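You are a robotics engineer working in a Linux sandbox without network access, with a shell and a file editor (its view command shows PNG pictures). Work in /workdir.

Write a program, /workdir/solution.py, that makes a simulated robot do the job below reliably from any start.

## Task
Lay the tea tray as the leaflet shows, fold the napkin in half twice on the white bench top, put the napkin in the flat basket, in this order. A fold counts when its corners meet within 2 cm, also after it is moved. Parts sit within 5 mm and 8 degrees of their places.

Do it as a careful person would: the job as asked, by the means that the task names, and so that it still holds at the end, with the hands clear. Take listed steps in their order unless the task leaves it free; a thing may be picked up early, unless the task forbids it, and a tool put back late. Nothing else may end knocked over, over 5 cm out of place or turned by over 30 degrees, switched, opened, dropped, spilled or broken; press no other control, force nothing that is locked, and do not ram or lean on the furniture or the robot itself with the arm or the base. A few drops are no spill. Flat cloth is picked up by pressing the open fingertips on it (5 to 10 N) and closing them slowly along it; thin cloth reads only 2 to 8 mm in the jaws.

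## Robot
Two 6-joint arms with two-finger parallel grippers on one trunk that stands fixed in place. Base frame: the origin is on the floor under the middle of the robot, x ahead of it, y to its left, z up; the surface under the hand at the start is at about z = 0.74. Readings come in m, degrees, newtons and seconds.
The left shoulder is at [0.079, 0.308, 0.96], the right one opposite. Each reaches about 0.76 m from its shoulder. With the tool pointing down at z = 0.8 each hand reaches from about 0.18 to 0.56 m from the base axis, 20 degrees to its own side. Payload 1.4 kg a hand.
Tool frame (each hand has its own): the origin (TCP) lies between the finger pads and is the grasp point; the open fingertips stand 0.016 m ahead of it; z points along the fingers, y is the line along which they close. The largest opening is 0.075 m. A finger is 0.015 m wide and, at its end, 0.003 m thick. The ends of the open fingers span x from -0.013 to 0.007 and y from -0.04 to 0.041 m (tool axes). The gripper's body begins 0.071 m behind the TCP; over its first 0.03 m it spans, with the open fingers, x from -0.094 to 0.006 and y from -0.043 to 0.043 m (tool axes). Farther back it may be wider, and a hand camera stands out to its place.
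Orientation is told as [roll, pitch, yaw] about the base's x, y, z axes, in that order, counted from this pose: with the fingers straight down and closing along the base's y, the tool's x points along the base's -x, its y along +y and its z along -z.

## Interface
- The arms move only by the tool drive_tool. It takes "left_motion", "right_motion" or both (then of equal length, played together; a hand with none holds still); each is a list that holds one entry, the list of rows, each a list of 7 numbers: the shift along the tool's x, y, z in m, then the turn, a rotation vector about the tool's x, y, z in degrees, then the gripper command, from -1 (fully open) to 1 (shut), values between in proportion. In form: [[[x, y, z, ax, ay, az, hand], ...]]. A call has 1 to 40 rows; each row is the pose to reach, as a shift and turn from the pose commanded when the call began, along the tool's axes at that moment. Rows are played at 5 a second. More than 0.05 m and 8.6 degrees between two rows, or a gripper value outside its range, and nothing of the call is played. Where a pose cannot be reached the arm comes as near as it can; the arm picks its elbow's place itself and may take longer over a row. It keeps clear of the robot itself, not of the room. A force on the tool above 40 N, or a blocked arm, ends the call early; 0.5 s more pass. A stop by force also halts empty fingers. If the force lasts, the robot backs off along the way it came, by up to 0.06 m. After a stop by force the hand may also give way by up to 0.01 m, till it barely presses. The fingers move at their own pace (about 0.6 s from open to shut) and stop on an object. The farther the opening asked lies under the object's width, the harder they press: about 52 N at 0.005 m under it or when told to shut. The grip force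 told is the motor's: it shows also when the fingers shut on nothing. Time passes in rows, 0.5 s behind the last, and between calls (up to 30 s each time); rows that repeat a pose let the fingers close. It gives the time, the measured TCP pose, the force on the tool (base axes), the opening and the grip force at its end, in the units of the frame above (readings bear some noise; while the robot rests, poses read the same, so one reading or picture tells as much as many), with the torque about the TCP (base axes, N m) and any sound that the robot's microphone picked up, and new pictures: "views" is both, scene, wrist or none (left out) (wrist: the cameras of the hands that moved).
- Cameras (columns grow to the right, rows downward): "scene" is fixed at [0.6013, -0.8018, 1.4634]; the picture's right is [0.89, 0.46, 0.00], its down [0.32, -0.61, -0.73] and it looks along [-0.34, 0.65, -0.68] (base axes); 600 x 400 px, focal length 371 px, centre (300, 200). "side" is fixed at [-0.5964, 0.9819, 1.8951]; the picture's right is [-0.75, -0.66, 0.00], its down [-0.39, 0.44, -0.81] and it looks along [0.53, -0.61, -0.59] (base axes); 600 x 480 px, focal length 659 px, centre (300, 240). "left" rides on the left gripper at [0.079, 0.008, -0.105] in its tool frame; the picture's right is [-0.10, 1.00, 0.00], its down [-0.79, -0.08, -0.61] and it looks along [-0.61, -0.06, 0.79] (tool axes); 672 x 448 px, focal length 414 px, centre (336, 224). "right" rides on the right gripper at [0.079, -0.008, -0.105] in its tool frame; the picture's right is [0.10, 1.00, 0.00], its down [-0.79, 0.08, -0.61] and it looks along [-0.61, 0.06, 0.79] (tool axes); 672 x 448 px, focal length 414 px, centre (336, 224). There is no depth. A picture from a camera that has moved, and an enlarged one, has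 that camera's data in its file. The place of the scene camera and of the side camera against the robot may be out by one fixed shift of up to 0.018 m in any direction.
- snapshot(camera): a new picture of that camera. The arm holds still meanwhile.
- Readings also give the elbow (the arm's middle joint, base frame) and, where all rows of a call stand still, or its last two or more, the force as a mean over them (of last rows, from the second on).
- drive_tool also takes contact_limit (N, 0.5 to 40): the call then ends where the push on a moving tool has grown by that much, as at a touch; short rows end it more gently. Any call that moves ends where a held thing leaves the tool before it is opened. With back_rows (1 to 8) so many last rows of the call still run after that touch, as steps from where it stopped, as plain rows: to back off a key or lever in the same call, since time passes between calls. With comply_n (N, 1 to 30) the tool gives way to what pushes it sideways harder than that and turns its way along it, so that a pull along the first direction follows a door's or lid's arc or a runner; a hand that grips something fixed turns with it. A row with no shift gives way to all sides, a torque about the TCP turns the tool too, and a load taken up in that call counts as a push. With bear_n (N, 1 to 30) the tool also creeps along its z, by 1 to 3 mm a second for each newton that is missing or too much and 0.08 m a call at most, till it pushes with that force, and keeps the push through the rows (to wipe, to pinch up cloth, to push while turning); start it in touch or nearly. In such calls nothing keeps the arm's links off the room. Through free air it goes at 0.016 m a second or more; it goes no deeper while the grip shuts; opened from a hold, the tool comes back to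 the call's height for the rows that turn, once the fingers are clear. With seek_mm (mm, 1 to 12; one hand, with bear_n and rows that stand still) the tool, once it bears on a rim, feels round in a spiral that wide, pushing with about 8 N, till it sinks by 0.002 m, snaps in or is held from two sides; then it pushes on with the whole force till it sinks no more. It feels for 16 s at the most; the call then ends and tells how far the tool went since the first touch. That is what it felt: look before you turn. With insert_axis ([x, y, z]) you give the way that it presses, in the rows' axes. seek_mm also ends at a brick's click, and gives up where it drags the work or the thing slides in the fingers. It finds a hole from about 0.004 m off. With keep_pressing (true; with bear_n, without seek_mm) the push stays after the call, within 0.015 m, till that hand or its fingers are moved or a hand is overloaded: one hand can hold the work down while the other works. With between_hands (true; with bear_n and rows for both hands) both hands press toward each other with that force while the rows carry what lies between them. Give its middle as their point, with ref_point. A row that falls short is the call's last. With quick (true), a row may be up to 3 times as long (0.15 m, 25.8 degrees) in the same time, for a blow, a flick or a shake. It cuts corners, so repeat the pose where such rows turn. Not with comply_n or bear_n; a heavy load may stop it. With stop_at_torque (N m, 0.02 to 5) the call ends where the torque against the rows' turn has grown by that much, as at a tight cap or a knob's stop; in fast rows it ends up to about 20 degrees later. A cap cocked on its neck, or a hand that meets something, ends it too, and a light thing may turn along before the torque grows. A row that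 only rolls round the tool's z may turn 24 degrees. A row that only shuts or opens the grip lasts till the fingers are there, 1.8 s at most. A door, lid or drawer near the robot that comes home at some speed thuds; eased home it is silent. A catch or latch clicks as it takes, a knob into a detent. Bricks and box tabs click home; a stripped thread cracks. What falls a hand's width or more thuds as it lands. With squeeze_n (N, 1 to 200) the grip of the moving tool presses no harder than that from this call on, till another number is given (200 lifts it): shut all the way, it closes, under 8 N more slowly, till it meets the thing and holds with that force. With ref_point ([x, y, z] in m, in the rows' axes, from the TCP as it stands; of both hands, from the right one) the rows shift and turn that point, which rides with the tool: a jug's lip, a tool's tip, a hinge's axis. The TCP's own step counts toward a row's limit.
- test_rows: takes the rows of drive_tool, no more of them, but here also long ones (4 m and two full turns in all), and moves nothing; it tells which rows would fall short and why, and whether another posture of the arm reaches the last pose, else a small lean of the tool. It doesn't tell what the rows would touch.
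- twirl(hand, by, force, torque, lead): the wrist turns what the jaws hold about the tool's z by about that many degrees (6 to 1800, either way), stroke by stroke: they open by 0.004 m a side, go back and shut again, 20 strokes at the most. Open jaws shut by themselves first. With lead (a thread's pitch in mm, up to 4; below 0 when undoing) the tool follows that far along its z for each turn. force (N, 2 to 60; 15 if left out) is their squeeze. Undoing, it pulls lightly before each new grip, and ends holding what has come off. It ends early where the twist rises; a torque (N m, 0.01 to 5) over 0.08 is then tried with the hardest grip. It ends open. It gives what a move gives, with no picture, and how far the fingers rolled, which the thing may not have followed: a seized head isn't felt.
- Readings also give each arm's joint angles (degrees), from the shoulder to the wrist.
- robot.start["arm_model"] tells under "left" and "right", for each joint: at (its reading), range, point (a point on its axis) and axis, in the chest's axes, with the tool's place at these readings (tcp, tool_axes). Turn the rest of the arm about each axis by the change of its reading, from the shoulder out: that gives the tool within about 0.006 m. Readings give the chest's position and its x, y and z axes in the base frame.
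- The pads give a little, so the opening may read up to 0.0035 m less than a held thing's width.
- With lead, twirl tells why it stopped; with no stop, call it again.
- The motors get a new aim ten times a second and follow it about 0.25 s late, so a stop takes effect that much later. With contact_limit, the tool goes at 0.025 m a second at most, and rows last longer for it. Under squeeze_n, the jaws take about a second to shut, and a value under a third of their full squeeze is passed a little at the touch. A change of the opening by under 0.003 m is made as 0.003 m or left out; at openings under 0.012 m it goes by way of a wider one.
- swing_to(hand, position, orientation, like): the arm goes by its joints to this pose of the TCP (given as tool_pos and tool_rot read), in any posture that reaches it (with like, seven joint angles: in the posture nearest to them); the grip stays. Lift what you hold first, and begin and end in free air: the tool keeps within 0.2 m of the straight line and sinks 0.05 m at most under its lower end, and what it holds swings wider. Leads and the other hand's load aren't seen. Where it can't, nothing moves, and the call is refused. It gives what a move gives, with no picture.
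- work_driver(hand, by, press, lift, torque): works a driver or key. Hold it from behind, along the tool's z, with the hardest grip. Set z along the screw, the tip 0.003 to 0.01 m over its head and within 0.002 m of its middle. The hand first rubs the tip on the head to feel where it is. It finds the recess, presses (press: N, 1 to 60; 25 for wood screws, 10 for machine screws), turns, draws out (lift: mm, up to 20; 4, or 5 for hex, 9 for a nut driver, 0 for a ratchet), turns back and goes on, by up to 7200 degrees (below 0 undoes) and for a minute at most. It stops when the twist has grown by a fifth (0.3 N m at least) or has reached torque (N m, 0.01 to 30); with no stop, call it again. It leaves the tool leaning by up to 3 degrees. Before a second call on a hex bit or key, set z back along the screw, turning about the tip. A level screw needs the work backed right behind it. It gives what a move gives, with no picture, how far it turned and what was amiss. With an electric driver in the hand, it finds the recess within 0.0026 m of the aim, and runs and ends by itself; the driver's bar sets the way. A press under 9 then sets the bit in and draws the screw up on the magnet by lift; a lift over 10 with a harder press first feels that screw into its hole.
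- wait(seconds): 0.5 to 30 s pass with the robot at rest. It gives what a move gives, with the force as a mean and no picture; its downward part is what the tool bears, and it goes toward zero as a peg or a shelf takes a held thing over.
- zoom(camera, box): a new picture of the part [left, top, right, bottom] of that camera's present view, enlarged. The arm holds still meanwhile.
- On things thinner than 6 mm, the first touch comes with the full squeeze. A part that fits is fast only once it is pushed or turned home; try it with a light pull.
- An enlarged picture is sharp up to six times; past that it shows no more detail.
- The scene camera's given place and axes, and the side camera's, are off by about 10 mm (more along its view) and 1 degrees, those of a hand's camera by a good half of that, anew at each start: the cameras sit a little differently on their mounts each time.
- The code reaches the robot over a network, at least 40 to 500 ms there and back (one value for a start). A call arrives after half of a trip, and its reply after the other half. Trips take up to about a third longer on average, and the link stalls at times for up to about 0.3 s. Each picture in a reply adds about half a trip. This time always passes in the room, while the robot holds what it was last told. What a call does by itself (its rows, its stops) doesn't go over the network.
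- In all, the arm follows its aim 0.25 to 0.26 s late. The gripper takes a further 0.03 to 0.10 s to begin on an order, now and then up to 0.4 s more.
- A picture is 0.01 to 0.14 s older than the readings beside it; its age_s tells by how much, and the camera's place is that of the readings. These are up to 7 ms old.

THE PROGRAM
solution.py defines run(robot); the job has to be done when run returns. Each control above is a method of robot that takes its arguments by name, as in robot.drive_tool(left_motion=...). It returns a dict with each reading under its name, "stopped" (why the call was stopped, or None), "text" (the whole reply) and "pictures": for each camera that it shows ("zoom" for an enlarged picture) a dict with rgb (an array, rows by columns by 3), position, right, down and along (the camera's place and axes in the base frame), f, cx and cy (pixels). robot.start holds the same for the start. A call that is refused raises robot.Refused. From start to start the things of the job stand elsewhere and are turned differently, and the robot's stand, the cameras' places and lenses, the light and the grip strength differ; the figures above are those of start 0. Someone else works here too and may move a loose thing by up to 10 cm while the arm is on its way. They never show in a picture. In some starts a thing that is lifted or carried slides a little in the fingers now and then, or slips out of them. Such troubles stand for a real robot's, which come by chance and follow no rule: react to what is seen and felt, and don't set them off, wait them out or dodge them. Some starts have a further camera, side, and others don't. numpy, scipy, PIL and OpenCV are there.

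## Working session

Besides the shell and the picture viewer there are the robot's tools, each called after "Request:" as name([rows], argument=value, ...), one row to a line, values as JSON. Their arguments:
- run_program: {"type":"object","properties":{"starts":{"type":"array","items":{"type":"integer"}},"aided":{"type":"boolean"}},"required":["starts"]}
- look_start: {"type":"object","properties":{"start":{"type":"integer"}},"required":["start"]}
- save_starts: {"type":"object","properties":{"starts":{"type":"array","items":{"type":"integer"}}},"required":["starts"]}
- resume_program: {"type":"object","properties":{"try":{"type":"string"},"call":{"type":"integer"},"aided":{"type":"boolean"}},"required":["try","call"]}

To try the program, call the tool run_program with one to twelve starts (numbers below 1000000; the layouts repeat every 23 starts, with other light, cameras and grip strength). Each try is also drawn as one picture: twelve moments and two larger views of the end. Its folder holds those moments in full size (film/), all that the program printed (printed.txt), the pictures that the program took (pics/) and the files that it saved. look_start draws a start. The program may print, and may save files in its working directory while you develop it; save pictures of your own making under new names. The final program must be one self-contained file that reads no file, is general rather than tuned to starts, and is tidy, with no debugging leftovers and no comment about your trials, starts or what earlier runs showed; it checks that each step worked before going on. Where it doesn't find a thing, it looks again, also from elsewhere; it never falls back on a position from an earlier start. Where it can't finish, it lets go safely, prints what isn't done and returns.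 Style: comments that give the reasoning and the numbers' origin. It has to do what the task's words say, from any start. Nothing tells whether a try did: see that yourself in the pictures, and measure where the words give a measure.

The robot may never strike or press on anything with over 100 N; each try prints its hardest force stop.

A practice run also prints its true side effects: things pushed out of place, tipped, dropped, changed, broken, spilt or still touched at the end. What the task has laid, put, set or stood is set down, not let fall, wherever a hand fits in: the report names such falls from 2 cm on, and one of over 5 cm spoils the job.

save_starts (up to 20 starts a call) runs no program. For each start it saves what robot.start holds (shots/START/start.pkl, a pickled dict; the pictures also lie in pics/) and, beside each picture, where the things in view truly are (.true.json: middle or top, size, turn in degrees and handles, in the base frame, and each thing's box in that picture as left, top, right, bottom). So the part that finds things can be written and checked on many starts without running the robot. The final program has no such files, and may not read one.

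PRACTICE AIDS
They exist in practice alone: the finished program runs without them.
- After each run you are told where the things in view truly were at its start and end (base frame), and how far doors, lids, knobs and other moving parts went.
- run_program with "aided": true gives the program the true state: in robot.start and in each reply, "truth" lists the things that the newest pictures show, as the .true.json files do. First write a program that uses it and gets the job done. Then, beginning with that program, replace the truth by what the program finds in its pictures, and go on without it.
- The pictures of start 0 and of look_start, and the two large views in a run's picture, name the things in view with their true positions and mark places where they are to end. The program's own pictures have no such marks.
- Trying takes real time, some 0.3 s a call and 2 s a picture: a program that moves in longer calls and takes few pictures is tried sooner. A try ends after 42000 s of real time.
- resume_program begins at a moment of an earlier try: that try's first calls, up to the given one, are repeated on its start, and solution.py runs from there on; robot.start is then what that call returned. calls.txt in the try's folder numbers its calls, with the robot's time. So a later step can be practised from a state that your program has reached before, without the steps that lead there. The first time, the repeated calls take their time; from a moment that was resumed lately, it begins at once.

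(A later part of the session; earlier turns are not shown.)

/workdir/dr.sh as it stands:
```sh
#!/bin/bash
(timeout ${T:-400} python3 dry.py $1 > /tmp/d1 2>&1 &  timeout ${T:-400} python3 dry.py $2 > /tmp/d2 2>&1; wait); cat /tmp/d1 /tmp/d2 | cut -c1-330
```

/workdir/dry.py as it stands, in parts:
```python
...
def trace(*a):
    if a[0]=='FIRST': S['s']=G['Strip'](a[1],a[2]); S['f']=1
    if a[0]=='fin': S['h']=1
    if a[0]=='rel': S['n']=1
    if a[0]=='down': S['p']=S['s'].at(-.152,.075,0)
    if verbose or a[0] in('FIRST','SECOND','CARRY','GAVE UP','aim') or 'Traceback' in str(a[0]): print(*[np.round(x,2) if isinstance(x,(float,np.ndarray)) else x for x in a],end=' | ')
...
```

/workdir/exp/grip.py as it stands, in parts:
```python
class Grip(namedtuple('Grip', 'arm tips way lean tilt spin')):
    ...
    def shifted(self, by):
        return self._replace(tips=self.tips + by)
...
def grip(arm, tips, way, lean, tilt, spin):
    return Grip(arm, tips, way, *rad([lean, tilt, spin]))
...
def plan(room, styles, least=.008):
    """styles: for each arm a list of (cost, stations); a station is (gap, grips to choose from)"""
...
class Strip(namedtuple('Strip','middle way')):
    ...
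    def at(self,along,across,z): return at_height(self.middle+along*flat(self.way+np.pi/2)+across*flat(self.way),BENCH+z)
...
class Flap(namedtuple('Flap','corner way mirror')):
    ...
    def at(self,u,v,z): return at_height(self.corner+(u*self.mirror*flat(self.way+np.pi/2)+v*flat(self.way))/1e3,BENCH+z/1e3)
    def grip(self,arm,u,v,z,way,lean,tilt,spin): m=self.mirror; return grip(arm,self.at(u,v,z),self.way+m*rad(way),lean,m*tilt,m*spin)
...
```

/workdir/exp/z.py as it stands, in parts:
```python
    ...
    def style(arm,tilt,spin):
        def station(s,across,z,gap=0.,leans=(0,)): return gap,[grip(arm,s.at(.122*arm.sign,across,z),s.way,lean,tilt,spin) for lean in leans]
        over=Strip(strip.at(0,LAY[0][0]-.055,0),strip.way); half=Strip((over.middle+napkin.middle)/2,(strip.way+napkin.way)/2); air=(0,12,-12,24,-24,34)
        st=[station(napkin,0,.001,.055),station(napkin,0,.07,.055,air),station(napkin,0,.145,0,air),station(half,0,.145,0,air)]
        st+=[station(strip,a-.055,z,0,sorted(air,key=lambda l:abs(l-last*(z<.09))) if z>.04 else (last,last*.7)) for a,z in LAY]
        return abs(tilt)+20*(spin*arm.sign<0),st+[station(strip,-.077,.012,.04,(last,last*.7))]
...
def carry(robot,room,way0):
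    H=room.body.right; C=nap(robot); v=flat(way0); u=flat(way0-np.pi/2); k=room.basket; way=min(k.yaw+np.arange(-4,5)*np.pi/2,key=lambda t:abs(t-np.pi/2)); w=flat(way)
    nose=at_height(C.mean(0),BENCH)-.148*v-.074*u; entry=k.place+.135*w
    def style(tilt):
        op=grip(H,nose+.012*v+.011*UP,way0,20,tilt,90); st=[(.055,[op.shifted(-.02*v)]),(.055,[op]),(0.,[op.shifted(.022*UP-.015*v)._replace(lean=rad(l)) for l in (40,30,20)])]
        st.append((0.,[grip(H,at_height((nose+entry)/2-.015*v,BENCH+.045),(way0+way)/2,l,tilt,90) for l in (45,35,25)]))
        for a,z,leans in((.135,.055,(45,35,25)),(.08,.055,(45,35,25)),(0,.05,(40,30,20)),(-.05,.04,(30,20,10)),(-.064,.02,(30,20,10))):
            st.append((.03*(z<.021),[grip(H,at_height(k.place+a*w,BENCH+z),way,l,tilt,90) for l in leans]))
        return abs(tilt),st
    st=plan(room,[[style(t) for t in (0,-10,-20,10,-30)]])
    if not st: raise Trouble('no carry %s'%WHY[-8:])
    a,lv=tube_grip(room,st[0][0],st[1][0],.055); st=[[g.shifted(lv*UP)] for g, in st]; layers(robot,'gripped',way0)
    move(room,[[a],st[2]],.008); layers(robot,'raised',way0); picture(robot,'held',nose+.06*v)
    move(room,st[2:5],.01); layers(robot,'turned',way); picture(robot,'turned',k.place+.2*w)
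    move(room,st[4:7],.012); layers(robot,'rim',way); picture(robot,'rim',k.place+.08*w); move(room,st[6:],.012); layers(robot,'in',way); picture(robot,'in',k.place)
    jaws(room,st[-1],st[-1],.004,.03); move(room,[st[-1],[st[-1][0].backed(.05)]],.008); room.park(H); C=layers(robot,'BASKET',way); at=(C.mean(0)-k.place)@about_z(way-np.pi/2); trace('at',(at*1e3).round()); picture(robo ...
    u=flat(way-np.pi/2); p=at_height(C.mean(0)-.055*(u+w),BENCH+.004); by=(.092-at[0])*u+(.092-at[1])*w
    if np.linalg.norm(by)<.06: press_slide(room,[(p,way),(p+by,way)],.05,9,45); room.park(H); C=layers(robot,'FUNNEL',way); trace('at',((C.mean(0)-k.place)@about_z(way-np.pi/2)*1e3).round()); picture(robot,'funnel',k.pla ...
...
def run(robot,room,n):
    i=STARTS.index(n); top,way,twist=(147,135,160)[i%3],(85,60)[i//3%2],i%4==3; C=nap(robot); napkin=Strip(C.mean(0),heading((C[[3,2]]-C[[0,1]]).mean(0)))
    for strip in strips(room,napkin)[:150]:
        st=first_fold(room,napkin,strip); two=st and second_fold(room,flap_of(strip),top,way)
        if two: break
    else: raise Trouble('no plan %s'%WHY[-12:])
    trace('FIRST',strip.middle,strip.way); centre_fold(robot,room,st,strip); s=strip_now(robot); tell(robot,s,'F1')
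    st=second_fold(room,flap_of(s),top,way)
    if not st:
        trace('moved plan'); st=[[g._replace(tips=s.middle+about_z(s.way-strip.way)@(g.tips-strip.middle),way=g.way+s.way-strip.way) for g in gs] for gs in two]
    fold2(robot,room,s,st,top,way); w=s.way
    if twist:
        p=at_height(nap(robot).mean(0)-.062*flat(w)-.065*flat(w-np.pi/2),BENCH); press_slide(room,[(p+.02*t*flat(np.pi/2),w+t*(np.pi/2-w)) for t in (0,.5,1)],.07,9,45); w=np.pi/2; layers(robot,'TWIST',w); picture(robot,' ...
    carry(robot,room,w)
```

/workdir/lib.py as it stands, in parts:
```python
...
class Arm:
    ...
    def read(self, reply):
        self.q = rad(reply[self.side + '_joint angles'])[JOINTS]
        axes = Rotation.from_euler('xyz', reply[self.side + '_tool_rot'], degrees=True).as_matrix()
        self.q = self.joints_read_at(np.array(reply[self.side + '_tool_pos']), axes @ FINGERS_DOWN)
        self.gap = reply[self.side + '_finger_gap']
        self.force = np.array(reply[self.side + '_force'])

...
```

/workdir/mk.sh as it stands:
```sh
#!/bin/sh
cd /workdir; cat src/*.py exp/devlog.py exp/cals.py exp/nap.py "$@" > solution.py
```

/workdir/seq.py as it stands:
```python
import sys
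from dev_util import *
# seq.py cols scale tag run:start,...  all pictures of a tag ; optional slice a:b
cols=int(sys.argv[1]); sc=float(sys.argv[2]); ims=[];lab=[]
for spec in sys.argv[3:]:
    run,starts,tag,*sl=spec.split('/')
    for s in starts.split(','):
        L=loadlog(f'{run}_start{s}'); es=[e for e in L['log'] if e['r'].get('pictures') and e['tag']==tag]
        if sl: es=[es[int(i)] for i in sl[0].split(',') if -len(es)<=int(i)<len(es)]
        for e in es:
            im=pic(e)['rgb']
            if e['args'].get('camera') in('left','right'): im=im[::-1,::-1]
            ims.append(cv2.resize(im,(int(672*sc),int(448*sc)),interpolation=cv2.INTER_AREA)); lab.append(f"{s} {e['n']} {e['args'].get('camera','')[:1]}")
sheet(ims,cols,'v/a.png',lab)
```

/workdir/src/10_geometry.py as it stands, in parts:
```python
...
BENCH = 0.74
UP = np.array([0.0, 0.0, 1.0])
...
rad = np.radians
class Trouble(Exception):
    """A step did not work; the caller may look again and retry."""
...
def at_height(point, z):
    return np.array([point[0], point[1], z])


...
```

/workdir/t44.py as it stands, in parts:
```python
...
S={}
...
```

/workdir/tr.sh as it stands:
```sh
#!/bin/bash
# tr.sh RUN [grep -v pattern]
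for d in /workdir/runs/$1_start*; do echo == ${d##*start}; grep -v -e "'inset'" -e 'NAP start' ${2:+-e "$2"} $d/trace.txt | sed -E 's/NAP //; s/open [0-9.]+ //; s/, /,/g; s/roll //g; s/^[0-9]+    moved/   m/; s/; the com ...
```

```bash
cd /workdir; python3 - <<'EOF'
s=open('exp/z.py').read()
a=s.index("    def style(tilt):\n        op=grip(H,nose"); b=s.index("    if not st: raise Trouble('no carry")
s=s[:a]+'''    def style(tilt,skew):
        op=grip(H,nose+.012*v+.011*UP,way0+rad(skew),20,tilt,90); st=[(.055,[op.shifted(-.02*v)]),(.055,[op]),(0.,[op.shifted(.022*UP-.015*v)._replace(lean=rad(l)) for l in (40,30,20)])]
        st.append((0.,[grip(H,at_height((nose+entry)/2-.015*v,BENCH+.045),(way0+way)/2+rad(skew),l,t,90) for t in (tilt/2,tilt) for l in (45,35,25)]))
        for a,z,leans in((.135,.055,(45,35,25)),(.08,.055,(45,35,25)),(0,.05,(40,30,20)),(-.05,.04,(30,20,10)),(-.064,.02,(30,20,10))):
            st.append((.03*(z<.021),[grip(H,at_height(k.place+a*w,BENCH+z),way+rad(skew),l,t,90) for t in (0,10,-10) for l in leans]))
        return abs(tilt)+skew,st
    st=plan(room,[[style(t,s) for t in (0,-10,-20,10,20) for s in (0,10,20,30,40,50)]]); st and trace('CARRY',np.degrees([st[0][0].way-way0,st[0][0].tilt]).round())
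'''+s[b:]
s=s.replace("(85,60)[i//3%2],i%4==3","(85,60)[i//3%2],i%2==1")
open('exp/z.py','w').write(s)
s=open('dry.py').read()
s=s.replace("    if a[0]=='rel':","    if a[0]=='slid' and 't' not in S: S['t']=1; m=S['s'].at(-.076,0,0); S['p']=m+[.075,.085,0]\n    if a[0]=='rel':")
open('dry.py','w').write(s)
EOF
./mk.sh exp/fold.py exp/grip.py exp/tools.py exp/z.py; T=500 ./dr.sh 100,102,103,104,108,0 11,111,19,2,8,109 | sed 's/FIRST.*aim//'
```

```text
100  [-0. -0.] | CARRY [40.  0.] |  rows 637 apart 0.018 31s
102  [-0. -0.] | CARRY [50.  0.] |  rows 637 apart 0.02 62s
103  [0. 0.] | CARRY [0. 0.] |  rows 705 apart 0.021 6s
104  [0. 0.] | CARRY [40.  0.] |  rows 639 apart 0.018 6s
108  [-0. -0.] | CARRY [  0. -10.] |  rows 707 apart 0.025 8s
0 Traceback (most recent call last):
  File "<string>", line 2222, in run
  File "<string>", line 2333, in run
ValueError: '0' is not in list
 | CRASH
 rows 0 apart 1 0s
11  [0. 0.] | CARRY [30.  0.] |  rows 634 apart 0.016 6s
111  [-0.  0.] | CARRY [0. 0.] |  rows 699 apart 0.017 8s
19  [0. 0.] | CARRY [20.  0.] |  rows 632 apart 0.02 12s
2  [0. 0.] | CARRY [0. 0.] |  rows 694 apart 0.015 10s
8  [-0. -0.] | CARRY [40.  0.] |  rows 635 apart 0.018 29s
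109  [0. 0.] | CARRY [0. 0.] |  rows 708 apart 0.003 47s
```

```bash
cd /workdir; sed -i "1s/101/14/" exp/z.py; ./mk.sh exp/fold.py exp/grip.py exp/tools.py exp/z.py; T=300 ./dr.sh 14 11 | cut -c1-250
```

```text
14 FIRST [ 0.43 -0.06  0.74] -0.14 | SECOND 135 85 [ 0.43 -0.06  0.74] A [ 20 -25  90] [55  0  0] [ 45 -25  85] B [ 35   0 130] [ 35   0 100] [55  0 90] sp 20 | aim [0. 0.] | CARRY [0. 0.] |  rows 705 apart 0.02 5s
11 FIRST [ 0.43 -0.01  0.74] -0.14 | SECOND 147 85 [ 0.43 -0.01  0.74] A [ 20 -25  90] [55  0  0] [ 45 -25  85] B [ 35   0 130] [ 35   0 100] [55  0 90] sp 19 | aim [0. 0.] | CARRY [30.  0.] |  rows 634 apart 0.016 5s
```

Request:
run_program(starts=[100,14,102,103,104,108,11,111,19,2,8,109], aided=true)

```text
start 100: the program ran to its end; ended at 116 s after 47 calls; force stops 0; side effects: none; picture: runs/036_start100/film.png
truly, at the start (base frame, m): tea tray middle [0.321, 0.421, 0.748], turned -77.0 degrees; clay teapot middle [0.54, 0.249, 0.773], turned 10.0 degrees; tea tin middle [0.62, 0.45, 0.774], turned -54.0 degrees; small cup middle [0.296, 0.226, 0.768], turned -7.0 degrees; small cup middle [0.508, -0.215, 0.768], turned -23.0 degrees; small cup middle [0.513, -0.429, 0.768], turned -31.0 degrees; tea strainer middle [0.602, -0.327, 0.758], turned 117.0 degrees; teapot lid middle [0.499, -0.301, 0.753], turned -85.0 degrees; napkin middle [0.384, -0.001, 0.74], its own corners [[0.229, 0.158, 0.742], [0.226, -0.145, 0.741], [0.53, -0.153, 0.741], [0.532, 0.149, 0.741]], 100% lying open; white bench top top [0.528, 0.0, 0.74], turned -90.0 degrees; napkin basket top [0.299, -0.322, 0.744], turned -93.0 degrees; flat basket middle [0.299, -0.322, 0.754], turned -93.0 degrees
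truly, at the end (base frame, m): tea tray middle [0.321, 0.421, 0.748], turned -77.0 degrees; clay teapot middle [0.54, 0.249, 0.773], turned 10.0 degrees; tea tin middle [0.62, 0.45, 0.774], turned -54.0 degrees; small cup middle [0.296, 0.226, 0.768], turned -7.0 degrees; small cup middle [0.508, -0.215, 0.768], turned -23.0 degrees; small cup middle [0.513, -0.429, 0.768], turned -31.0 degrees; tea strainer middle [0.602, -0.327, 0.758], turned 117.0 degrees; teapot lid middle [0.499, -0.301, 0.753], turned -85.0 degrees; napkin middle [0.426, 0.011, 0.742], its own corners [[0.544, 0.136, 0.741], [0.445, -0.15, 0.741], [0.446, -0.153, 0.742], [0.539, 0.135, 0.742]], 54% lying open; white bench top top [0.528, 0.0, 0.74], turned -90.0 degrees; napkin basket top [0.299, -0.322, 0.744], turned -93.0 degrees; flat basket middle [0.299, -0.322, 0.754], turned -93.0 degrees; leaflet middle [0.759, 0.009, 0.873], turned -90.0 degrees

start 14: the program ran to its end; ended at 82 s after 45 calls; force stops 0; side effects: none; picture: runs/036_start14/film.png
truly, at the start (base frame, m): tea tray middle [0.327, 0.254, 0.748], turned -98.0 degrees; clay teapot middle [0.534, 0.193, 0.773], turned -96.0 degrees; tea tin middle [0.606, 0.333, 0.774], turned -168.0 degrees; small cup middle [0.394, 0.486, 0.768], turned 21.0 degrees; small cup middle [0.506, -0.361, 0.768], turned -55.0 degrees; small cup middle [0.464, -0.528, 0.768], turned -45.0 degrees; tea strainer middle [0.67, -0.364, 0.758], turned -23.0 degrees; teapot lid middle [0.582, -0.125, 0.753], turned 14.0 degrees; napkin middle [0.363, -0.049, 0.74], its own corners [[0.215, 0.117, 0.742], [0.198, -0.185, 0.741], [0.501, -0.208, 0.741], [0.518, 0.094, 0.741]], 100% lying open; white bench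 top top [0.528, -0.05, 0.74], turned -90.0 degrees; napkin basket top [0.325, -0.329, 0.744], turned -83.0 degrees; flat basket middle [0.325, -0.329, 0.754], turned -83.0 degrees
truly, at the end (base frame, m): tea tray middle [0.327, 0.254, 0.748], turned -98.0 degrees; clay teapot middle [0.534, 0.193, 0.773], turned -96.0 degrees; tea tin middle [0.606, 0.333, 0.774], turned -168.0 degrees; small cup middle [0.394, 0.486, 0.768], turned 21.0 degrees; small cup middle [0.506, -0.361, 0.768], turned -55.0 degrees; small cup middle [0.464, -0.528, 0.768], turned -45.0 degrees; tea strainer middle [0.67, -0.364, 0.758], turned -23.0 degrees; teapot lid middle [0.582, -0.125, 0.753], turned 14.0 degrees; napkin middle [0.412, -0.074, 0.743], its own corners [[0.512, 0.054, 0.741], [0.44, -0.182, 0.741], [0.466, -0.231, 0.741], [0.511, 0.062, 0.741]], 55% lying open; white bench top top [0.528, -0.05, 0.74], turned -90.0 degrees; napkin basket top [0.325, -0.329, 0.744], turned -83.0 degrees; flat basket middle [0.325, -0.329, 0.754], turned -83.0 degrees; leaflet middle [0.761, -0.023, 0.873], turned -88.0 degrees

start 102: the program ran to its end; ended at 142 s after 55 calls; force stops 0; side effects: tea napkin is still touched; picture: runs/036_start102/film.png
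truly, at the start (base frame, m): tea tray middle [0.298, 0.346, 0.748], turned -91.0 degrees; clay teapot middle [0.528, 0.232, 0.773], turned -14.0 degrees; tea tin middle [0.709, 0.344, 0.774], turned 104.0 degrees; small cup middle [0.481, 0.455, 0.768], turned 46.0 degrees; small cup middle [0.549, -0.198, 0.768], turned 107.0 degrees; small cup middle [0.663, -0.268, 0.768], turned 169.0 degrees; tea strainer middle [0.456, -0.194, 0.758], turned 5.0 degrees; teapot lid middle [0.569, -0.456, 0.753], turned -9.0 degrees; napkin middle [0.384, -0.001, 0.74], its own corners [[0.229, 0.158, 0.742], [0.226, -0.145, 0.741], [0.53, -0.153, 0.741], [0.532, 0.149, 0.741]], 100% lying open; white bench top top [0.528, 0.0, 0.74], turned -90.0 degrees; napkin basket top [0.29, -0.309, 0.744], turned -86.0 degrees; flat basket middle [0.29, -0.309, 0.754], turned -86.0 degrees
truly, at the end (base frame, m): tea tray middle [0.298, 0.346, 0.748], turned -91.0 degrees; clay teapot middle [0.528, 0.232, 0.773], turned -14.0 degrees; tea tin middle [0.709, 0.344, 0.774], turned 104.0 degrees; small cup middle [0.481, 0.455, 0.768], turned 46.0 degrees; small cup middle [0.549, -0.198, 0.768], turned 107.0 degrees; small cup middle [0.663, -0.268, 0.768], turned 169.0 degrees; tea strainer middle [0.456, -0.194, 0.758], turned 5.0 degrees; teapot lid middle [0.569, -0.456, 0.753], turned -9.0 degrees; napkin middle [0.338, 0.055, 0.755], its own corners [[0.394, -0.026, 0.741], [0.394, -0.027, 0.773], [0.401, -0.036, 0.778], [0.401, -0.005, 0.741]], 27% lying open; white bench top top [0.528, 0.0, 0.74], turned -90.0 degrees; napkin basket top [0.29, -0.309, 0.744], turned -86.0 degrees; flat basket middle [0.29, -0.309, 0.754], turned -86.0 degrees; leaflet middle [0.723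, 0.001, 0.873], turned -90.0 degrees

start 103: the program ran to its end; ended at 102 s after 46 calls; force stops 0; side effects: tea napkin is still touched; picture: runs/036_start103/film.png
truly, at the start (base frame, m): tea tray middle [0.373, 0.486, 0.748], turned 86.0 degrees; clay teapot middle [0.55, 0.246, 0.773], turned -9.0 degrees; tea tin middle [0.592, 0.383, 0.774], turned -148.0 degrees; small cup middle [0.625, 0.484, 0.768], turned -12.0 degrees; small cup middle [0.697, -0.273, 0.768], turned 96.0 degrees; small cup middle [0.554, -0.358, 0.768], turned 58.0 degrees; tea strainer middle [0.546, -0.449, 0.758], turned 82.0 degrees; teapot lid middle [0.456, -0.282, 0.753], turned -28.0 degrees; napkin middle [0.384, -0.001, 0.74], its own corners [[0.229, 0.158, 0.742], [0.226, -0.145, 0.741], [0.53, -0.153, 0.741], [0.532, 0.149, 0.741]], 100% lying open; white bench top top [0.528, 0.0, 0.74], turned -90.0 degrees; napkin basket top [0.283, -0.289, 0.744], turned -91.0 degrees; flat basket middle [0.283, -0.289, 0.754], turned -91.0 degrees
truly, at the end (base frame, m): tea tray middle [0.373, 0.486, 0.748], turned 86.0 degrees; clay teapot middle [0.55, 0.246, 0.773], turned -9.0 degrees; tea tin middle [0.592, 0.383, 0.774], turned -148.0 degrees; small cup middle [0.625, 0.484, 0.768], turned -12.0 degrees; small cup middle [0.697, -0.273, 0.768], turned 96.0 degrees; small cup middle [0.554, -0.358, 0.768], turned 58.0 degrees; tea strainer middle [0.546, -0.449, 0.758], turned 82.0 degrees; teapot lid middle [0.456, -0.282, 0.753], turned -28.0 degrees; napkin middle [0.314, -0.129, 0.911], its own corners [[0.326, -0.108, 0.756], [0.336, -0.184, 0.946], [0.4, -0.17, 0.928], [0.293, -0.095, 0.751]], 17% lying open; white bench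 top top [0.528, 0.0, 0.74], turned -90.0 degrees; napkin basket top [0.283, -0.289, 0.744], turned -91.0 degrees; flat basket middle [0.283, -0.289, 0.754], turned -91.0 degrees; leaflet middle [0.745, 0.088, 0.873], turned -92.0 degrees

start 104: the program ran to its end; ended at 96 s after 46 calls; force stops 0; side effects: tea napkin is still touched; picture: runs/036_start104/film.png
truly, at the start (base frame, m): tea tray middle [0.365, 0.238, 0.748], turned -81.0 degrees; clay teapot middle [0.57, 0.172, 0.773], turned 180.0 degrees; tea tin middle [0.597, 0.432, 0.774], turned -125.0 degrees; small cup middle [0.55, 0.331, 0.768], turned -114.0 degrees; small cup middle [0.576, -0.349, 0.768], turned -113.0 degrees; small cup middle [0.656, -0.444, 0.768], turned 93.0 degrees; tea strainer middle [0.517, -0.475, 0.758], turned -150.0 degrees; teapot lid middle [0.565, -0.259, 0.753], turned 2.0 degrees; napkin middle [0.369, -0.112, 0.74], its own corners [[0.206, 0.038, 0.742], [0.219, -0.264, 0.741], [0.523, -0.256, 0.741], [0.509, 0.046, 0.741]], 100% lying open; white bench top top [0.528, -0.1, 0.74], turned -90.0 degrees; napkin basket top [0.294, -0.393, 0.744], turned -85.0 degrees; flat basket middle [0.294, -0.393, 0.754], turned -85.0 degrees
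truly, at the end (base frame, m): tea tray middle [0.365, 0.238, 0.748], turned -81.0 degrees; clay teapot middle [0.57, 0.172, 0.773], turned 180.0 degrees; tea tin middle [0.597, 0.432, 0.774], turned -125.0 degrees; small cup middle [0.55, 0.331, 0.768], turned -114.0 degrees; small cup middle [0.576, -0.349, 0.768], turned -113.0 degrees; small cup middle [0.656, -0.444, 0.768], turned 93.0 degrees; tea strainer middle [0.517, -0.475, 0.758], turned -150.0 degrees; teapot lid middle [0.565, -0.259, 0.753], turned 2.0 degrees; napkin middle [0.323, -0.163, 0.921], its own corners [[0.283, -0.184, 0.754], [0.377, -0.216, 0.93], [0.446, -0.222, 1.008], [0.343, -0.154, 0.765]], 16% lying open; white bench top top [0.528, -0.1, 0.74], turned -90.0 degrees; napkin basket top [0.307, -0.38, 0.744], turned -85.0 degrees; flat basket middle [0.307, -0.38, 0.754], turned -85.0 degrees; leaflet middle [0.768, -0.122, 0.873], turned -90.0 degrees

start 108: the program ran to its end; ended at 226 s after 116 calls; force stops 0; side effects: none; picture: runs/036_start108/film.png
truly, at the start (base frame, m): tea tray middle [0.301, 0.243, 0.748], turned -93.0 degrees; clay teapot middle [0.504, 0.232, 0.773], turned -14.0 degrees; tea tin middle [0.486, 0.484, 0.774], turned 78.0 degrees; small cup middle [0.471, 0.403, 0.768], turned 0.0 degrees; small cup middle [0.513, -0.262, 0.768], turned -95.0 degrees; small cup middle [0.579, -0.177, 0.768], turned 157.0 degrees; tea strainer middle [0.474, -0.385, 0.758], turned -111.0 degrees; teapot lid middle [0.582, -0.354, 0.753], turned 156.0 degrees; napkin middle [0.384, -0.051, 0.74], its own corners [[0.229, 0.108, 0.742], [0.226, -0.195, 0.741], [0.53, -0.203, 0.741], [0.532, 0.099, 0.741]], 100% lying open; white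 bench top top [0.528, -0.05, 0.74], turned -90.0 degrees; napkin basket top [0.287, -0.361, 0.744], turned -91.0 degrees; flat basket middle [0.287, -0.361, 0.754], turned -91.0 degrees
truly, at the end (base frame, m): tea tray middle [0.301, 0.243, 0.748], turned -93.0 degrees; clay teapot middle [0.504, 0.232, 0.773], turned -14.0 degrees; tea tin middle [0.486, 0.484, 0.774], turned 78.0 degrees; small cup middle [0.471, 0.403, 0.768], turned 0.0 degrees; small cup middle [0.513, -0.263, 0.768], turned -87.0 degrees; small cup middle [0.579, -0.177, 0.768], turned 157.0 degrees; tea strainer middle [0.474, -0.385, 0.758], turned -111.0 degrees; teapot lid middle [0.582, -0.354, 0.753], turned 156.0 degrees; napkin middle [0.322, -0.357, 0.752], its own corners [[0.356, -0.268, 0.776], [0.378, -0.278, 0.752], [0.38, -0.281, 0.767], [0.334, -0.268, 0.763]], 26% lying open; white bench top top [0.528, -0.05, 0.74], turned -90.0 degrees; napkin basket top [0.287, -0.361, 0.744], turned -91.0 degrees; flat basket middle [0.287, -0.361, 0.754], turned -91.0 degrees

start 11: the program ran to its end; ended at 125 s after 61 calls; force stops 0; side effects: tea napkin is still touched; picture: runs/036_start11/film.png
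truly, at the start (base frame, m): tea tray middle [0.373, 0.486, 0.748], turned 86.0 degrees; clay teapot middle [0.55, 0.246, 0.773], turned -9.0 degrees; tea tin middle [0.592, 0.383, 0.774], turned -148.0 degrees; small cup middle [0.625, 0.484, 0.768], turned -12.0 degrees; small cup middle [0.697, -0.273, 0.768], turned 96.0 degrees; small cup middle [0.554, -0.358, 0.768], turned 58.0 degrees; tea strainer middle [0.546, -0.449, 0.758], turned 82.0 degrees; teapot lid middle [0.456, -0.282, 0.753], turned -28.0 degrees; napkin middle [0.384, -0.001, 0.74], its own corners [[0.229, 0.158, 0.742], [0.226, -0.145, 0.741], [0.53, -0.153, 0.741], [0.532, 0.149, 0.741]], 100% lying open; white bench top top [0.528, 0.0, 0.74], turned -90.0 degrees; napkin basket top [0.283, -0.289, 0.744], turned -91.0 degrees; flat basket middle [0.283, -0.289, 0.754], turned -91.0 degrees
truly, at the end (base frame, m): tea tray middle [0.373, 0.486, 0.748], turned 86.0 degrees; clay teapot middle [0.55, 0.246, 0.773], turned -9.0 degrees; tea tin middle [0.592, 0.383, 0.774], turned -148.0 degrees; small cup middle [0.625, 0.484, 0.768], turned -12.0 degrees; small cup middle [0.697, -0.273, 0.768], turned 96.0 degrees; small cup middle [0.554, -0.358, 0.768], turned 58.0 degrees; tea strainer middle [0.546, -0.449, 0.758], turned 82.0 degrees; teapot lid middle [0.456, -0.282, 0.753], turned -28.0 degrees; napkin middle [0.358, -0.019, 0.746], its own corners [[0.436, -0.083, 0.741], [0.434, -0.082, 0.766], [0.44, -0.085, 0.768], [0.433, -0.058, 0.741]], 30% lying open; white bench top top [0.528, 0.0, 0.74], turned -90.0 degrees; napkin basket top [0.283, -0.289, 0.744], turned -91.0 degrees; flat basket middle [0.283, -0.289, 0.754], turned -91.0 degrees; leaflet middle [0.745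, 0.088, 0.873], turned -92.0 degrees

start 111: the program ran to its end; ended at 123 s after 63 calls; force stops 0; side effects: tea napkin is still touched; picture: runs/036_start111/film.png
truly, at the start (base frame, m): tea tray middle [0.363, 0.283, 0.748], turned -90.0 degrees; clay teapot middle [0.565, 0.188, 0.773], turned 3.0 degrees; tea tin middle [0.764, 0.268, 0.774], turned -118.0 degrees; small cup middle [0.487, 0.484, 0.768], turned 100.0 degrees; small cup middle [0.535, -0.304, 0.768], turned -117.0 degrees; small cup middle [0.53, -0.396, 0.768], turned -152.0 degrees; tea strainer middle [0.714, -0.318, 0.758], turned -98.0 degrees; teapot lid middle [0.741, -0.41, 0.753], turned -84.0 degrees; napkin middle [0.45, -0.064, 0.74], its own corners [[0.304, 0.103, 0.742], [0.284, -0.198, 0.741], [0.587, -0.225, 0.741], [0.607, 0.077, 0.741]], 100% lying open; white bench top top [0.578, -0.05, 0.74], turned -90.0 degrees; napkin basket top [0.342, -0.336, 0.744], turned -84.0 degrees; flat basket middle [0.342, -0.336, 0.754], turned -84.0 degrees
truly, at the end (base frame, m): tea tray middle [0.363, 0.283, 0.748], turned -90.0 degrees; clay teapot middle [0.565, 0.188, 0.773], turned 3.0 degrees; tea tin middle [0.764, 0.268, 0.774], turned -118.0 degrees; small cup middle [0.487, 0.484, 0.768], turned 100.0 degrees; small cup middle [0.535, -0.304, 0.768], turned -117.0 degrees; small cup middle [0.53, -0.396, 0.768], turned -152.0 degrees; tea strainer middle [0.714, -0.318, 0.758], turned -98.0 degrees; teapot lid middle [0.741, -0.41, 0.753], turned -84.0 degrees; napkin middle [0.358, -0.034, 0.748], its own corners [[0.455, -0.081, 0.742], [0.429, -0.103, 0.76], [0.432, -0.104, 0.763], [0.433, -0.079, 0.741]], 28% lying open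; white bench top top [0.578, -0.05, 0.74], turned -90.0 degrees; napkin basket top [0.348, -0.318, 0.744], turned -83.0 degrees; flat basket middle [0.348, -0.318, 0.754], turned -83.0 degrees; leaflet middle [0.762, -0.048, 0.873], turned -92.0 degrees

start 19: the program ran to its end; ended at 93 s after 49 calls; force stops 0; side effects: none; picture: runs/036_start19/film.png
truly, at the start (base frame, m): tea tray middle [0.363, 0.283, 0.748], turned -90.0 degrees; clay teapot middle [0.565, 0.188, 0.773], turned 3.0 degrees; tea tin middle [0.764, 0.268, 0.774], turned -118.0 degrees; small cup middle [0.487, 0.484, 0.768], turned 100.0 degrees; small cup middle [0.535, -0.304, 0.768], turned -117.0 degrees; small cup middle [0.53, -0.396, 0.768], turned -152.0 degrees; tea strainer middle [0.714, -0.318, 0.758], turned -98.0 degrees; teapot lid middle [0.741, -0.41, 0.753], turned -84.0 degrees; napkin middle [0.45, -0.064, 0.74], its own corners [[0.304, 0.103, 0.742], [0.284, -0.198, 0.741], [0.587, -0.225, 0.741], [0.607, 0.077, 0.741]], 100% lying open; white bench top top [0.578, -0.05, 0.74], turned -90.0 degrees; napkin basket top [0.342, -0.336, 0.744], turned -84.0 degrees; flat basket middle [0.342, -0.336, 0.754], turned -84.0 degrees
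truly, at the end (base frame, m): tea tray middle [0.363, 0.283, 0.748], turned -90.0 degrees; clay teapot middle [0.565, 0.188, 0.773], turned 3.0 degrees; tea tin middle [0.764, 0.268, 0.774], turned -118.0 degrees; small cup middle [0.487, 0.484, 0.768], turned 100.0 degrees; small cup middle [0.535, -0.304, 0.768], turned -117.0 degrees; small cup middle [0.53, -0.396, 0.768], turned -152.0 degrees; tea strainer middle [0.714, -0.318, 0.758], turned -98.0 degrees; teapot lid middle [0.741, -0.41, 0.753], turned -84.0 degrees; napkin middle [0.467, -0.048, 0.742], its own corners [[0.554, 0.1, 0.741], [0.521, -0.199, 0.741], [0.513, -0.208, 0.741], [0.558, 0.091, 0.741]], 53% lying open; white bench top top [0.578, -0.05, 0.74], turned -90.0 degrees; napkin basket top [0.342, -0.336, 0.744], turned -84.0 degrees; flat basket middle [0.342, -0.336, 0.754], turned -84.0 degrees; leaflet middle [0.762, -0.048, 0.873], turned -92.0 degrees

start 2: the program ran to its end; ended at 114 s after 52 calls; force stops 1, the hardest at 40 N; side effects: tea napkin is still touched; picture: runs/036_start2/film.png
truly, at the start (base frame, m): tea tray middle [0.367, 0.387, 0.748], turned -87.0 degrees; clay teapot middle [0.578, 0.322, 0.773], turned 0.0 degrees; tea tin middle [0.76, 0.353, 0.774], turned -31.0 degrees; small cup middle [0.649, 0.528, 0.768], turned -75.0 degrees; small cup middle [0.676, -0.341, 0.768], turned -127.0 degrees; small cup middle [0.637, -0.237, 0.768], turned 156.0 degrees; tea strainer middle [0.546, -0.172, 0.758], turned -99.0 degrees; teapot lid middle [0.554, -0.351, 0.753], turned -85.0 degrees; napkin middle [0.452, 0.05, 0.74], its own corners [[0.287, 0.199, 0.742], [0.303, -0.103, 0.741], [0.607, -0.093, 0.741], [0.591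, 0.209, 0.741]], 100% lying open; white bench top top [0.578, 0.05, 0.74], turned -90.0 degrees; napkin basket top [0.354, -0.275, 0.744], turned -99.0 degrees; flat basket middle [0.354, -0.275, 0.754], turned -99.0 degrees
truly, at the end (base frame, m): tea tray middle [0.367, 0.387, 0.748], turned -87.0 degrees; clay teapot middle [0.578, 0.322, 0.773], turned 0.0 degrees; tea tin middle [0.76, 0.353, 0.774], turned -31.0 degrees; small cup middle [0.649, 0.528, 0.768], turned -75.0 degrees; small cup middle [0.676, -0.341, 0.768], turned -127.0 degrees; small cup middle [0.637, -0.237, 0.768], turned 156.0 degrees; tea strainer middle [0.546, -0.172, 0.758], turned -99.0 degrees; teapot lid middle [0.554, -0.351, 0.753], turned -85.0 degrees; napkin middle [0.352, 0.075, 0.78], its own corners [[0.449, -0.007, 0.742], [0.43, 0.067, 0.841], [0.435, 0.067, 0.843], [0.437, 0.005, 0.741]], 30% lying open; white bench top top [0.578, 0.05, 0.74], turned -90.0 degrees; napkin basket top [0.366, -0.26, 0.744], turned -94.0 degrees; flat basket middle [0.366, -0.26, 0.754], turned -94.0 degrees; leaflet middle [0.773, 0.032, 0.873], turned -89.0 degrees

start 8: the program ran to its end; ended at 123 s after 46 calls; force stops 0; side effects: none; picture: runs/036_start8/film.png
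truly, at the start (base frame, m): tea tray middle [0.321, 0.421, 0.748], turned -77.0 degrees; clay teapot middle [0.54, 0.249, 0.773], turned 10.0 degrees; tea tin middle [0.62, 0.45, 0.774], turned -54.0 degrees; small cup middle [0.296, 0.226, 0.768], turned -7.0 degrees; small cup middle [0.508, -0.215, 0.768], turned -23.0 degrees; small cup middle [0.513, -0.429, 0.768], turned -31.0 degrees; tea strainer middle [0.602, -0.327, 0.758], turned 117.0 degrees; teapot lid middle [0.499, -0.301, 0.753], turned -85.0 degrees; napkin middle [0.384, -0.001, 0.74], its own corners [[0.229, 0.158, 0.742], [0.226, -0.145, 0.741], [0.53, -0.153, 0.741], [0.532, 0.149, 0.741]], 100% lying open; white bench top top [0.528, 0.0, 0.74], turned -90.0 degrees; napkin basket top [0.299, -0.322, 0.744], turned -93.0 degrees; flat basket middle [0.299, -0.322, 0.754], turned -93.0 degrees
truly, at the end (base frame, m): tea tray middle [0.321, 0.421, 0.748], turned -77.0 degrees; clay teapot middle [0.54, 0.249, 0.773], turned 10.0 degrees; tea tin middle [0.62, 0.45, 0.774], turned -54.0 degrees; small cup middle [0.296, 0.226, 0.768], turned -7.0 degrees; small cup middle [0.508, -0.215, 0.768], turned -23.0 degrees; small cup middle [0.513, -0.429, 0.768], turned -31.0 degrees; tea strainer middle [0.602, -0.327, 0.758], turned 117.0 degrees; teapot lid middle [0.499, -0.301, 0.753], turned -85.0 degrees; napkin middle [0.431, 0.013, 0.742], its own corners [[0.545, 0.14, 0.741], [0.451, -0.147, 0.741], [0.451, -0.152, 0.742], [0.546, 0.135, 0.741]], 54% lying open; white bench top top [0.528, 0.0, 0.74], turned -90.0 degrees; napkin basket top [0.299, -0.322, 0.744], turned -93.0 degrees; flat basket middle [0.299, -0.322, 0.754], turned -93.0 degrees; leaflet middle [0.759,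 0.009, 0.873], turned -90.0 degrees

start 109: the program ran to its end; ended at 117 s after 48 calls; force stops 1, the hardest at 40 N; side effects: tea napkin is still touched; picture: runs/036_start109/film.png
truly, at the start (base frame, m): tea tray middle [0.338, 0.159, 0.748], turned -89.0 degrees; clay teapot middle [0.54, 0.09, 0.773], turned -6.0 degrees; tea tin middle [0.569, 0.233, 0.774], turned 167.0 degrees; small cup middle [0.62, 0.362, 0.768], turned -169.0 degrees; small cup middle [0.561, -0.378, 0.768], turned 162.0 degrees; small cup middle [0.576, -0.536, 0.768], turned -111.0 degrees; tea strainer middle [0.627, -0.142, 0.758], turned 85.0 degrees; teapot lid middle [0.714, -0.371, 0.753], turned 5.0 degrees; napkin middle [0.385, -0.148, 0.74], its own corners [[0.231, 0.011, 0.742], [0.226, -0.291, 0.741], [0.53, -0.301, 0.741], [0.534, 0.001, 0.741]], 100% lying open; white bench top top [0.578, -0.15, 0.74], turned -90.0 degrees; napkin basket top [0.359, -0.46, 0.744], turned -91.0 degrees; flat basket middle [0.359, -0.46, 0.754], turned -91.0 degrees
truly, at the end (base frame, m): tea tray middle [0.338, 0.159, 0.748], turned -89.0 degrees; clay teapot middle [0.54, 0.09, 0.773], turned -6.0 degrees; tea tin middle [0.569, 0.233, 0.774], turned 167.0 degrees; small cup middle [0.62, 0.362, 0.768], turned -169.0 degrees; small cup middle [0.561, -0.378, 0.768], turned 162.0 degrees; small cup middle [0.576, -0.536, 0.768], turned -111.0 degrees; tea strainer middle [0.627, -0.142, 0.759], turned 85.0 degrees; teapot lid middle [0.714, -0.371, 0.753], turned 5.0 degrees; napkin middle [0.45, -0.195, 0.876], its own corners [[0.5, -0.248, 0.741], [0.541, -0.22, 0.987], [0.541, -0.22, 0.992], [0.488, -0.231, 0.741]], 13% lying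 open; white bench top top [0.578, -0.15, 0.74], turned -90.0 degrees; napkin basket top [0.376, -0.431, 0.744], turned -91.0 degrees; flat basket middle [0.376, -0.431, 0.754], turned -91.0 degrees; leaflet middle [0.808, -0.103, 0.873], turned -91.0 degrees
```

```bash
cd /workdir; ./tr.sh 036 'press\|shut l\| up \|touch\|FIRST' | cut -c1-150
```

```text
== 100
20 F1 bR[2,145,1] tR[1,151,2] bL[304,151,1] tL[302,145,2] 16.4 15.8
20 SECOND 147 85 [0.43,0.021,0.74] A [20,-35,90] [55,0,0] [45,-35,85] B [35,0,130] [25,0,100] [55,-12,90] sp 24
30 empty
45 empty
47 GAVE UP empty ['run2222','run2342','fold22286']
== 102
22 F1 bR[5,143,1] tR[-2,153,2] bL[306,143,1] tL[299,153,1] 16.5 16.2
22 SECOND 160 85 [0.416,0.038,0.74] A [20,-25,90] [55,0,0] [45,-25,85] B [35,0,130] [25,0,100] [55,0,90] sp 32
35 fin bR[3,124,5] tR[-1,137,11] bL[305,143,1] tL[298,153,1] 1.8 75.0
44 grip bR[16,140,19] tR[8,149,21] bL[305,143,1] tL[298,153,1] 1.8 2.1
45 hang bR[16,145,306] tR[14,155,311] bL[24,80,18] tL[30,96,28] 1.8 2.1
46 rel [-25.,3.,-4.] [-35.,4.,-10.]
47 laid bR[211,144,149] tR[208,155,154] bL[44,70,1] tL[70,81,1] 1.8 2.1
49 apex bR[152,143,155] tR[148,153,160] bL[49,74,1] tL[75,83,1] 1.8 2.1
52 aim [62.,-69.]
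55 stopped None
55 GAVE UP stopped ['run2222','run2342','fold22300','move1961']
== 103
21 F1 bR[4,133,1] tR[0,163,1] bL[307,146,1] tL[297,150,1] 16.4 16.0
21 SECOND 147 60 [0.411,-0.008,0.74] A [20,-35,90] [55,0,0] [45,-35,85] B [35,0,130] [35,0,100] [55,0,90] sp 24
35 fin bR[47,27,4] tR[2,97,1] bL[294,144,1] tL[286,148,1] 2.3 74.9
44 grip bR[46,28,7] tR[2,97,1] bL[294,144,1] tL[286,148,1] 2.3 0.0
45 hang bR[-32,15,208] tR[-13,75,188] bL[41,-4,16] tL[58,-29,11] 2.3 0.0
46 rel [91.,-114.,50.] [33.,-101.,78.]
46 GAVE UP no grip ['run2222','run2342','fold22295']
== 104
21 F1 bR[2,142,1] tR[1,154,2] bL[303,150,1] tL[302,146,2] 16.2 16.6
21 SECOND 135 60 [0.43,-0.07,0.74] A [20,-35,90] [55,0,0] [45,-35,85] B [35,0,130] [25,0,100] [55,0,90] sp 19
34 fin bR[10,97,1] tR[5,105,1] bL[302,151,1] tL[299,147,2] 1.6 75.1
44 grip bR[9,89,1] tR[11,98,2] bL[302,151,1] tL[298,148,2] 1.6 1.1
45 hang bR[0,81,189] tR[16,148,268] bL[-15,-11,14] tL[34,34,26] 1.6 1.1
46 rel [23.,-67.,86.] [-32.,-10.,18.]
46 GAVE UP no grip ['run2222','run2342','fold22295']
== 108
21 F1 bR[2,145,1] tR[0,151,2] bL[304,150,1] tL[301,146,2] 15.9 15.5
21 SECOND 160 60 [0.449,-0.054,0.74] A [20,-35,90] [55,0,0] [45,-35,85] B [35,0,130] [45,0,100] [55,0,90] sp 27
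35 fin bR[2,144,11] tR[0,150,17] bL[303,142,1] tL[298,138,2] 1.5 74.7
45 grip bR[7,156,21] tR[5,161,22] bL[303,141,1] tL[299,138,2] 1.5 2.1
46 hang bR[12,156,302] tR[10,160,302] bL[25,129,26] tL[32,129,39] 1.4 2.1
47 rel [-37.,-4.,-2.] [-41.,-4.,-2.]
48 laid bR[206,156,144] tR[205,160,145] bL[44,132,2] tL[66,131,1] 1.4 2.1
50 apex bR[145,153,150] tR[144,157,151] bL[50,136,2] tL[71,132,1] 1.4 2.1
53 aim [61.,-14.]
56 down bR[66,135,18] tR[68,142,31] bL[62,138,2] tL[82,132,1] 1.4 2.1
56 down [-12,-5,-12] [8,1,-11] [3,-2,5] [2,5,18] max 34 1.4 2.1
60 A off [-13,-5,-12] [7,1,-11] [4,-2,5] [2,5,17] max 34 20.5 2.1
60 aimB [9.,-4.,-16.]
61 low [-13,-4,-6] [7,3,-4] [3,-3,0] [3,4,11] max 24 20.5 2.1
63 B open [-12,-6,-3] [8,1,-2] [3,-1,0] [1,6,5] max 21 20.5 15.5
65 PACKET [-12,-8,-1] [8,-1,0] [1,5,0] [2,5,1] max 21 74.8 15.5
74 slid r [-0.,-3.,2.6] 7.1 0.0698
77 TWIST [-11,-10,0] [8,-3,0] [1,6,0] [2,6,1] max 20 74.8 69.8
78 CARRY [0.,0.]
90 gripped [-10,-10,0] [9,-2,0] [0,7,0] [1,4,1] max 20 74.8 1.9
91 raised [-10,-10,0] [8,-1,0] [0,6,0] [1,3,1] max 20 74.8 1.9
93 turned [-12,-6,0] [7,0,0] [2,5,0] [2,2,1] max 19 74.8 1.9
95 rim [-25,5,-6] [-6,16,-6] [13,-9,3] [18,-12,10] max 49 74.8 1.9
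97 in [-28,3,1] [-4,4,17] [14,-1,-9] [18,-6,-10] max 47 74.8 1.9
101 BASKET [-28,3,1] [-4,3,18] [14,-1,-9] [18,-5,-10] max 47 74.8 75.0
101 at [34.,85.,20.]
111 slid r [9.1,12.1,1.9] 7.4 0.0499
115 FUNNEL [-28,5,-2] [-6,6,11] [16,-4,-13] [18,-7,2] max 47 74.8 75.0
115 at [82.,83.,25.]
== 109
21 F1 bR[2,146,1] tR[0,150,2] bL[303,150,1] tL[303,146,2] 15.8 15.8
21 SECOND 160 60 [0.473,-0.145,0.74] A [20,-35,90] [65,0,0] [45,-35,85] B [35,0,130] [25,-24,100] [45,0,90] sp 8
34 fin bR[1,113,3] tR[-1,116,5] bL[301,154,1] tL[298,149,2] 1.9 74.9
42 halt stopped in row 2 (right hand):
45 grip bR[5,118,6] tR[3,121,12] bL[301,154,1] tL[298,149,2] 1.9 2.2
46 hang bR[11,152,308] tR[12,152,312] bL[44,109,19] tL[51,107,25] 1.7 2.2
47 rel [-39.,4.,0.] [-40.,7.,-3.]
48 stopped None
48 GAVE UP stopped ['run2222','run2342','fold22296','move1961']
== 11
21 F1 bR[3,145,1] tR[0,151,2] bL[304,150,1] tL[301,146,2] 16.1 16.1
21 SECOND 147 85 [0.434,-0.008,0.74] A [20,-25,90] [55,0,0] [45,-25,85] B [35,0,130] [45,0,100] [55,0,90] sp 19
37 fin bR[2,123,8] tR[0,131,9] bL[303,151,1] tL[300,147,2] 1.8 74.9
46 grip bR[10,137,19] tR[6,143,18] bL[303,151,1] tL[300,147,2] 1.8 2.1
47 hang bR[15,144,303] tR[13,150,305] bL[24,81,23] tL[28,86,33] 1.8 2.1
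48 rel [-26.,1.,-5.] [-32.,2.,-8.]
49 laid bR[214,149,156] tR[212,155,158] bL[48,70,1] tL[71,79,1] 1.8 2.1
51 apex bR[147,144,147] tR[146,150,148] bL[52,75,1] tL[76,81,1] 1.8 2.1
54 aim [64.,-70.]
57 down bR[79,81,26] tR[76,87,29] bL[78,83,1] tL[103,78,1] 1.8 2.1
57 down [-19,-5,-13] [6,1,-13] [5,-1,12] [8,5,15] max 39 1.8 2.1
61 stopped None
61 GAVE UP stopped ['run2222','run2342','fold22301','move1961']
== 111
20 F1 bR[3,145,1] tR[-1,151,2] bL[305,149,1] tL[301,147,2] 16.3 16.1
20 moved plan
20 SECOND 135 85 [0.447,-0.04,0.74] A [20,-35,90] [55,0,0] [45,-35,85] B [35,0,130] [55,0,100] [45,-12,90] sp 23
37 fin bR[5,113,3] tR[3,123,12] bL[305,150,1] tL[302,149,2] 1.9 74.9
48 grip bR[6,115,7] tR[3,120,8] bL[304,151,1] tL[301,149,2] 1.9 1.9
49 hang bR[17,153,289] tR[15,157,292] bL[25,75,22] tL[48,68,30] 1.9 1.9
50 rel [-33.,1.,-6.] [-36.,4.,-9.]
51 laid bR[212,142,132] tR[213,146,135] bL[70,76,2] tL[82,57,1] 1.9 2.2
53 apex bR[151,143,120] tR[153,146,122] bL[70,77,2] tL[82,58,1] 1.9 2.2
56 aim [76.,-81.]
59 down bR[87,63,20] tR[86,66,24] bL[112,86,2] tL[111,64,1] 1.9 2.2
59 down [-12,-6,-11] [-13,16,-10] [12,-7,8] [13,-4,12] max 39 1.9 2.2
63 stopped None
63 GAVE UP stopped ['run2222','run2342','fold22301','move1961']
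== 14
21 F1 bR[37,129,1] tR[-7,167,1] bL[286,149,1] tL[292,147,1] 16.3 15.6
21 moved plan
21 SECOND 135 85 [0.414,-0.051,0.74] A [20,-25,90] [55,0,0] [45,-25,85] B [35,0,130] [35,0,100] [55,0,90] sp 20
31 empty
43 empty
45 GAVE UP empty ['run2222','run2342','fold22286']
== 19
21 F1 bR[7,152,1] tR[-4,144,1] bL[307,145,1] tL[298,151,1] 16.0 16.0
21 SECOND 160 85 [0.46,-0.043,0.74] A [20,-35,90] [55,0,0] [45,-35,85] B [35,0,130] [55,0,100] [45,-12,90] sp 24
34 empty
47 empty
49 GAVE UP empty ['run2222','run2342','fold22286']
== 2
21 F1 bR[2,146,1] tR[0,150,2] bL[304,150,1] tL[301,146,2] 15.9 15.9
21 SECOND 147 60 [0.432,0.051,0.74] A [20,-35,90] [55,0,0] [45,-35,85] B [35,0,130] [55,0,100] [55,0,90] sp 17
33 fin bR[6,103,1] tR[7,107,1] bL[303,150,1] tL[300,146,2] 1.8 74.7
40 halt stopped in row 7 (right hand):
43 grip bR[23,112,6] tR[16,115,6] bL[303,150,1] tL[300,146,2] 1.8 1.8
44 hang bR[28,141,293] tR[26,145,293] bL[42,72,18] tL[48,76,27] 1.8 1.8
45 rel [-24.,3.,10.] [-28.,2.,8.]
46 laid bR[223,141,139] tR[221,145,140] bL[59,81,2] tL[77,76,1] 1.8 1.8
48 apex bR[158,139,129] tR[157,143,130] bL[62,84,2] tL[80,78,1] 1.8 1.8
51 aim [71.,-67.]
52 stopped None
52 GAVE UP stopped ['run2222','run2342','fold22300','move1961']
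== 8
19 F1 bR[4,147,1] tR[-1,149,2] bL[305,147,1] tL[300,149,1] 15.7 16.5
19 SECOND 135 60 [0.431,0.019,0.74] A [20,-35,90] [55,0,0] [45,-35,85] B [35,0,130] [25,0,100] [55,0,90] sp 22
31 empty
44 empty
46 GAVE UP empty ['run2222','run2342','fold22286']
```

```bash
cd /workdir; python3 seq.py 4 0.55 036/11,108,102/hang 036/11,108,102/laid 036/11,108,102/apex 036/11,108,111/down 2>&1 | tail -3
```

```text
(no output)
```

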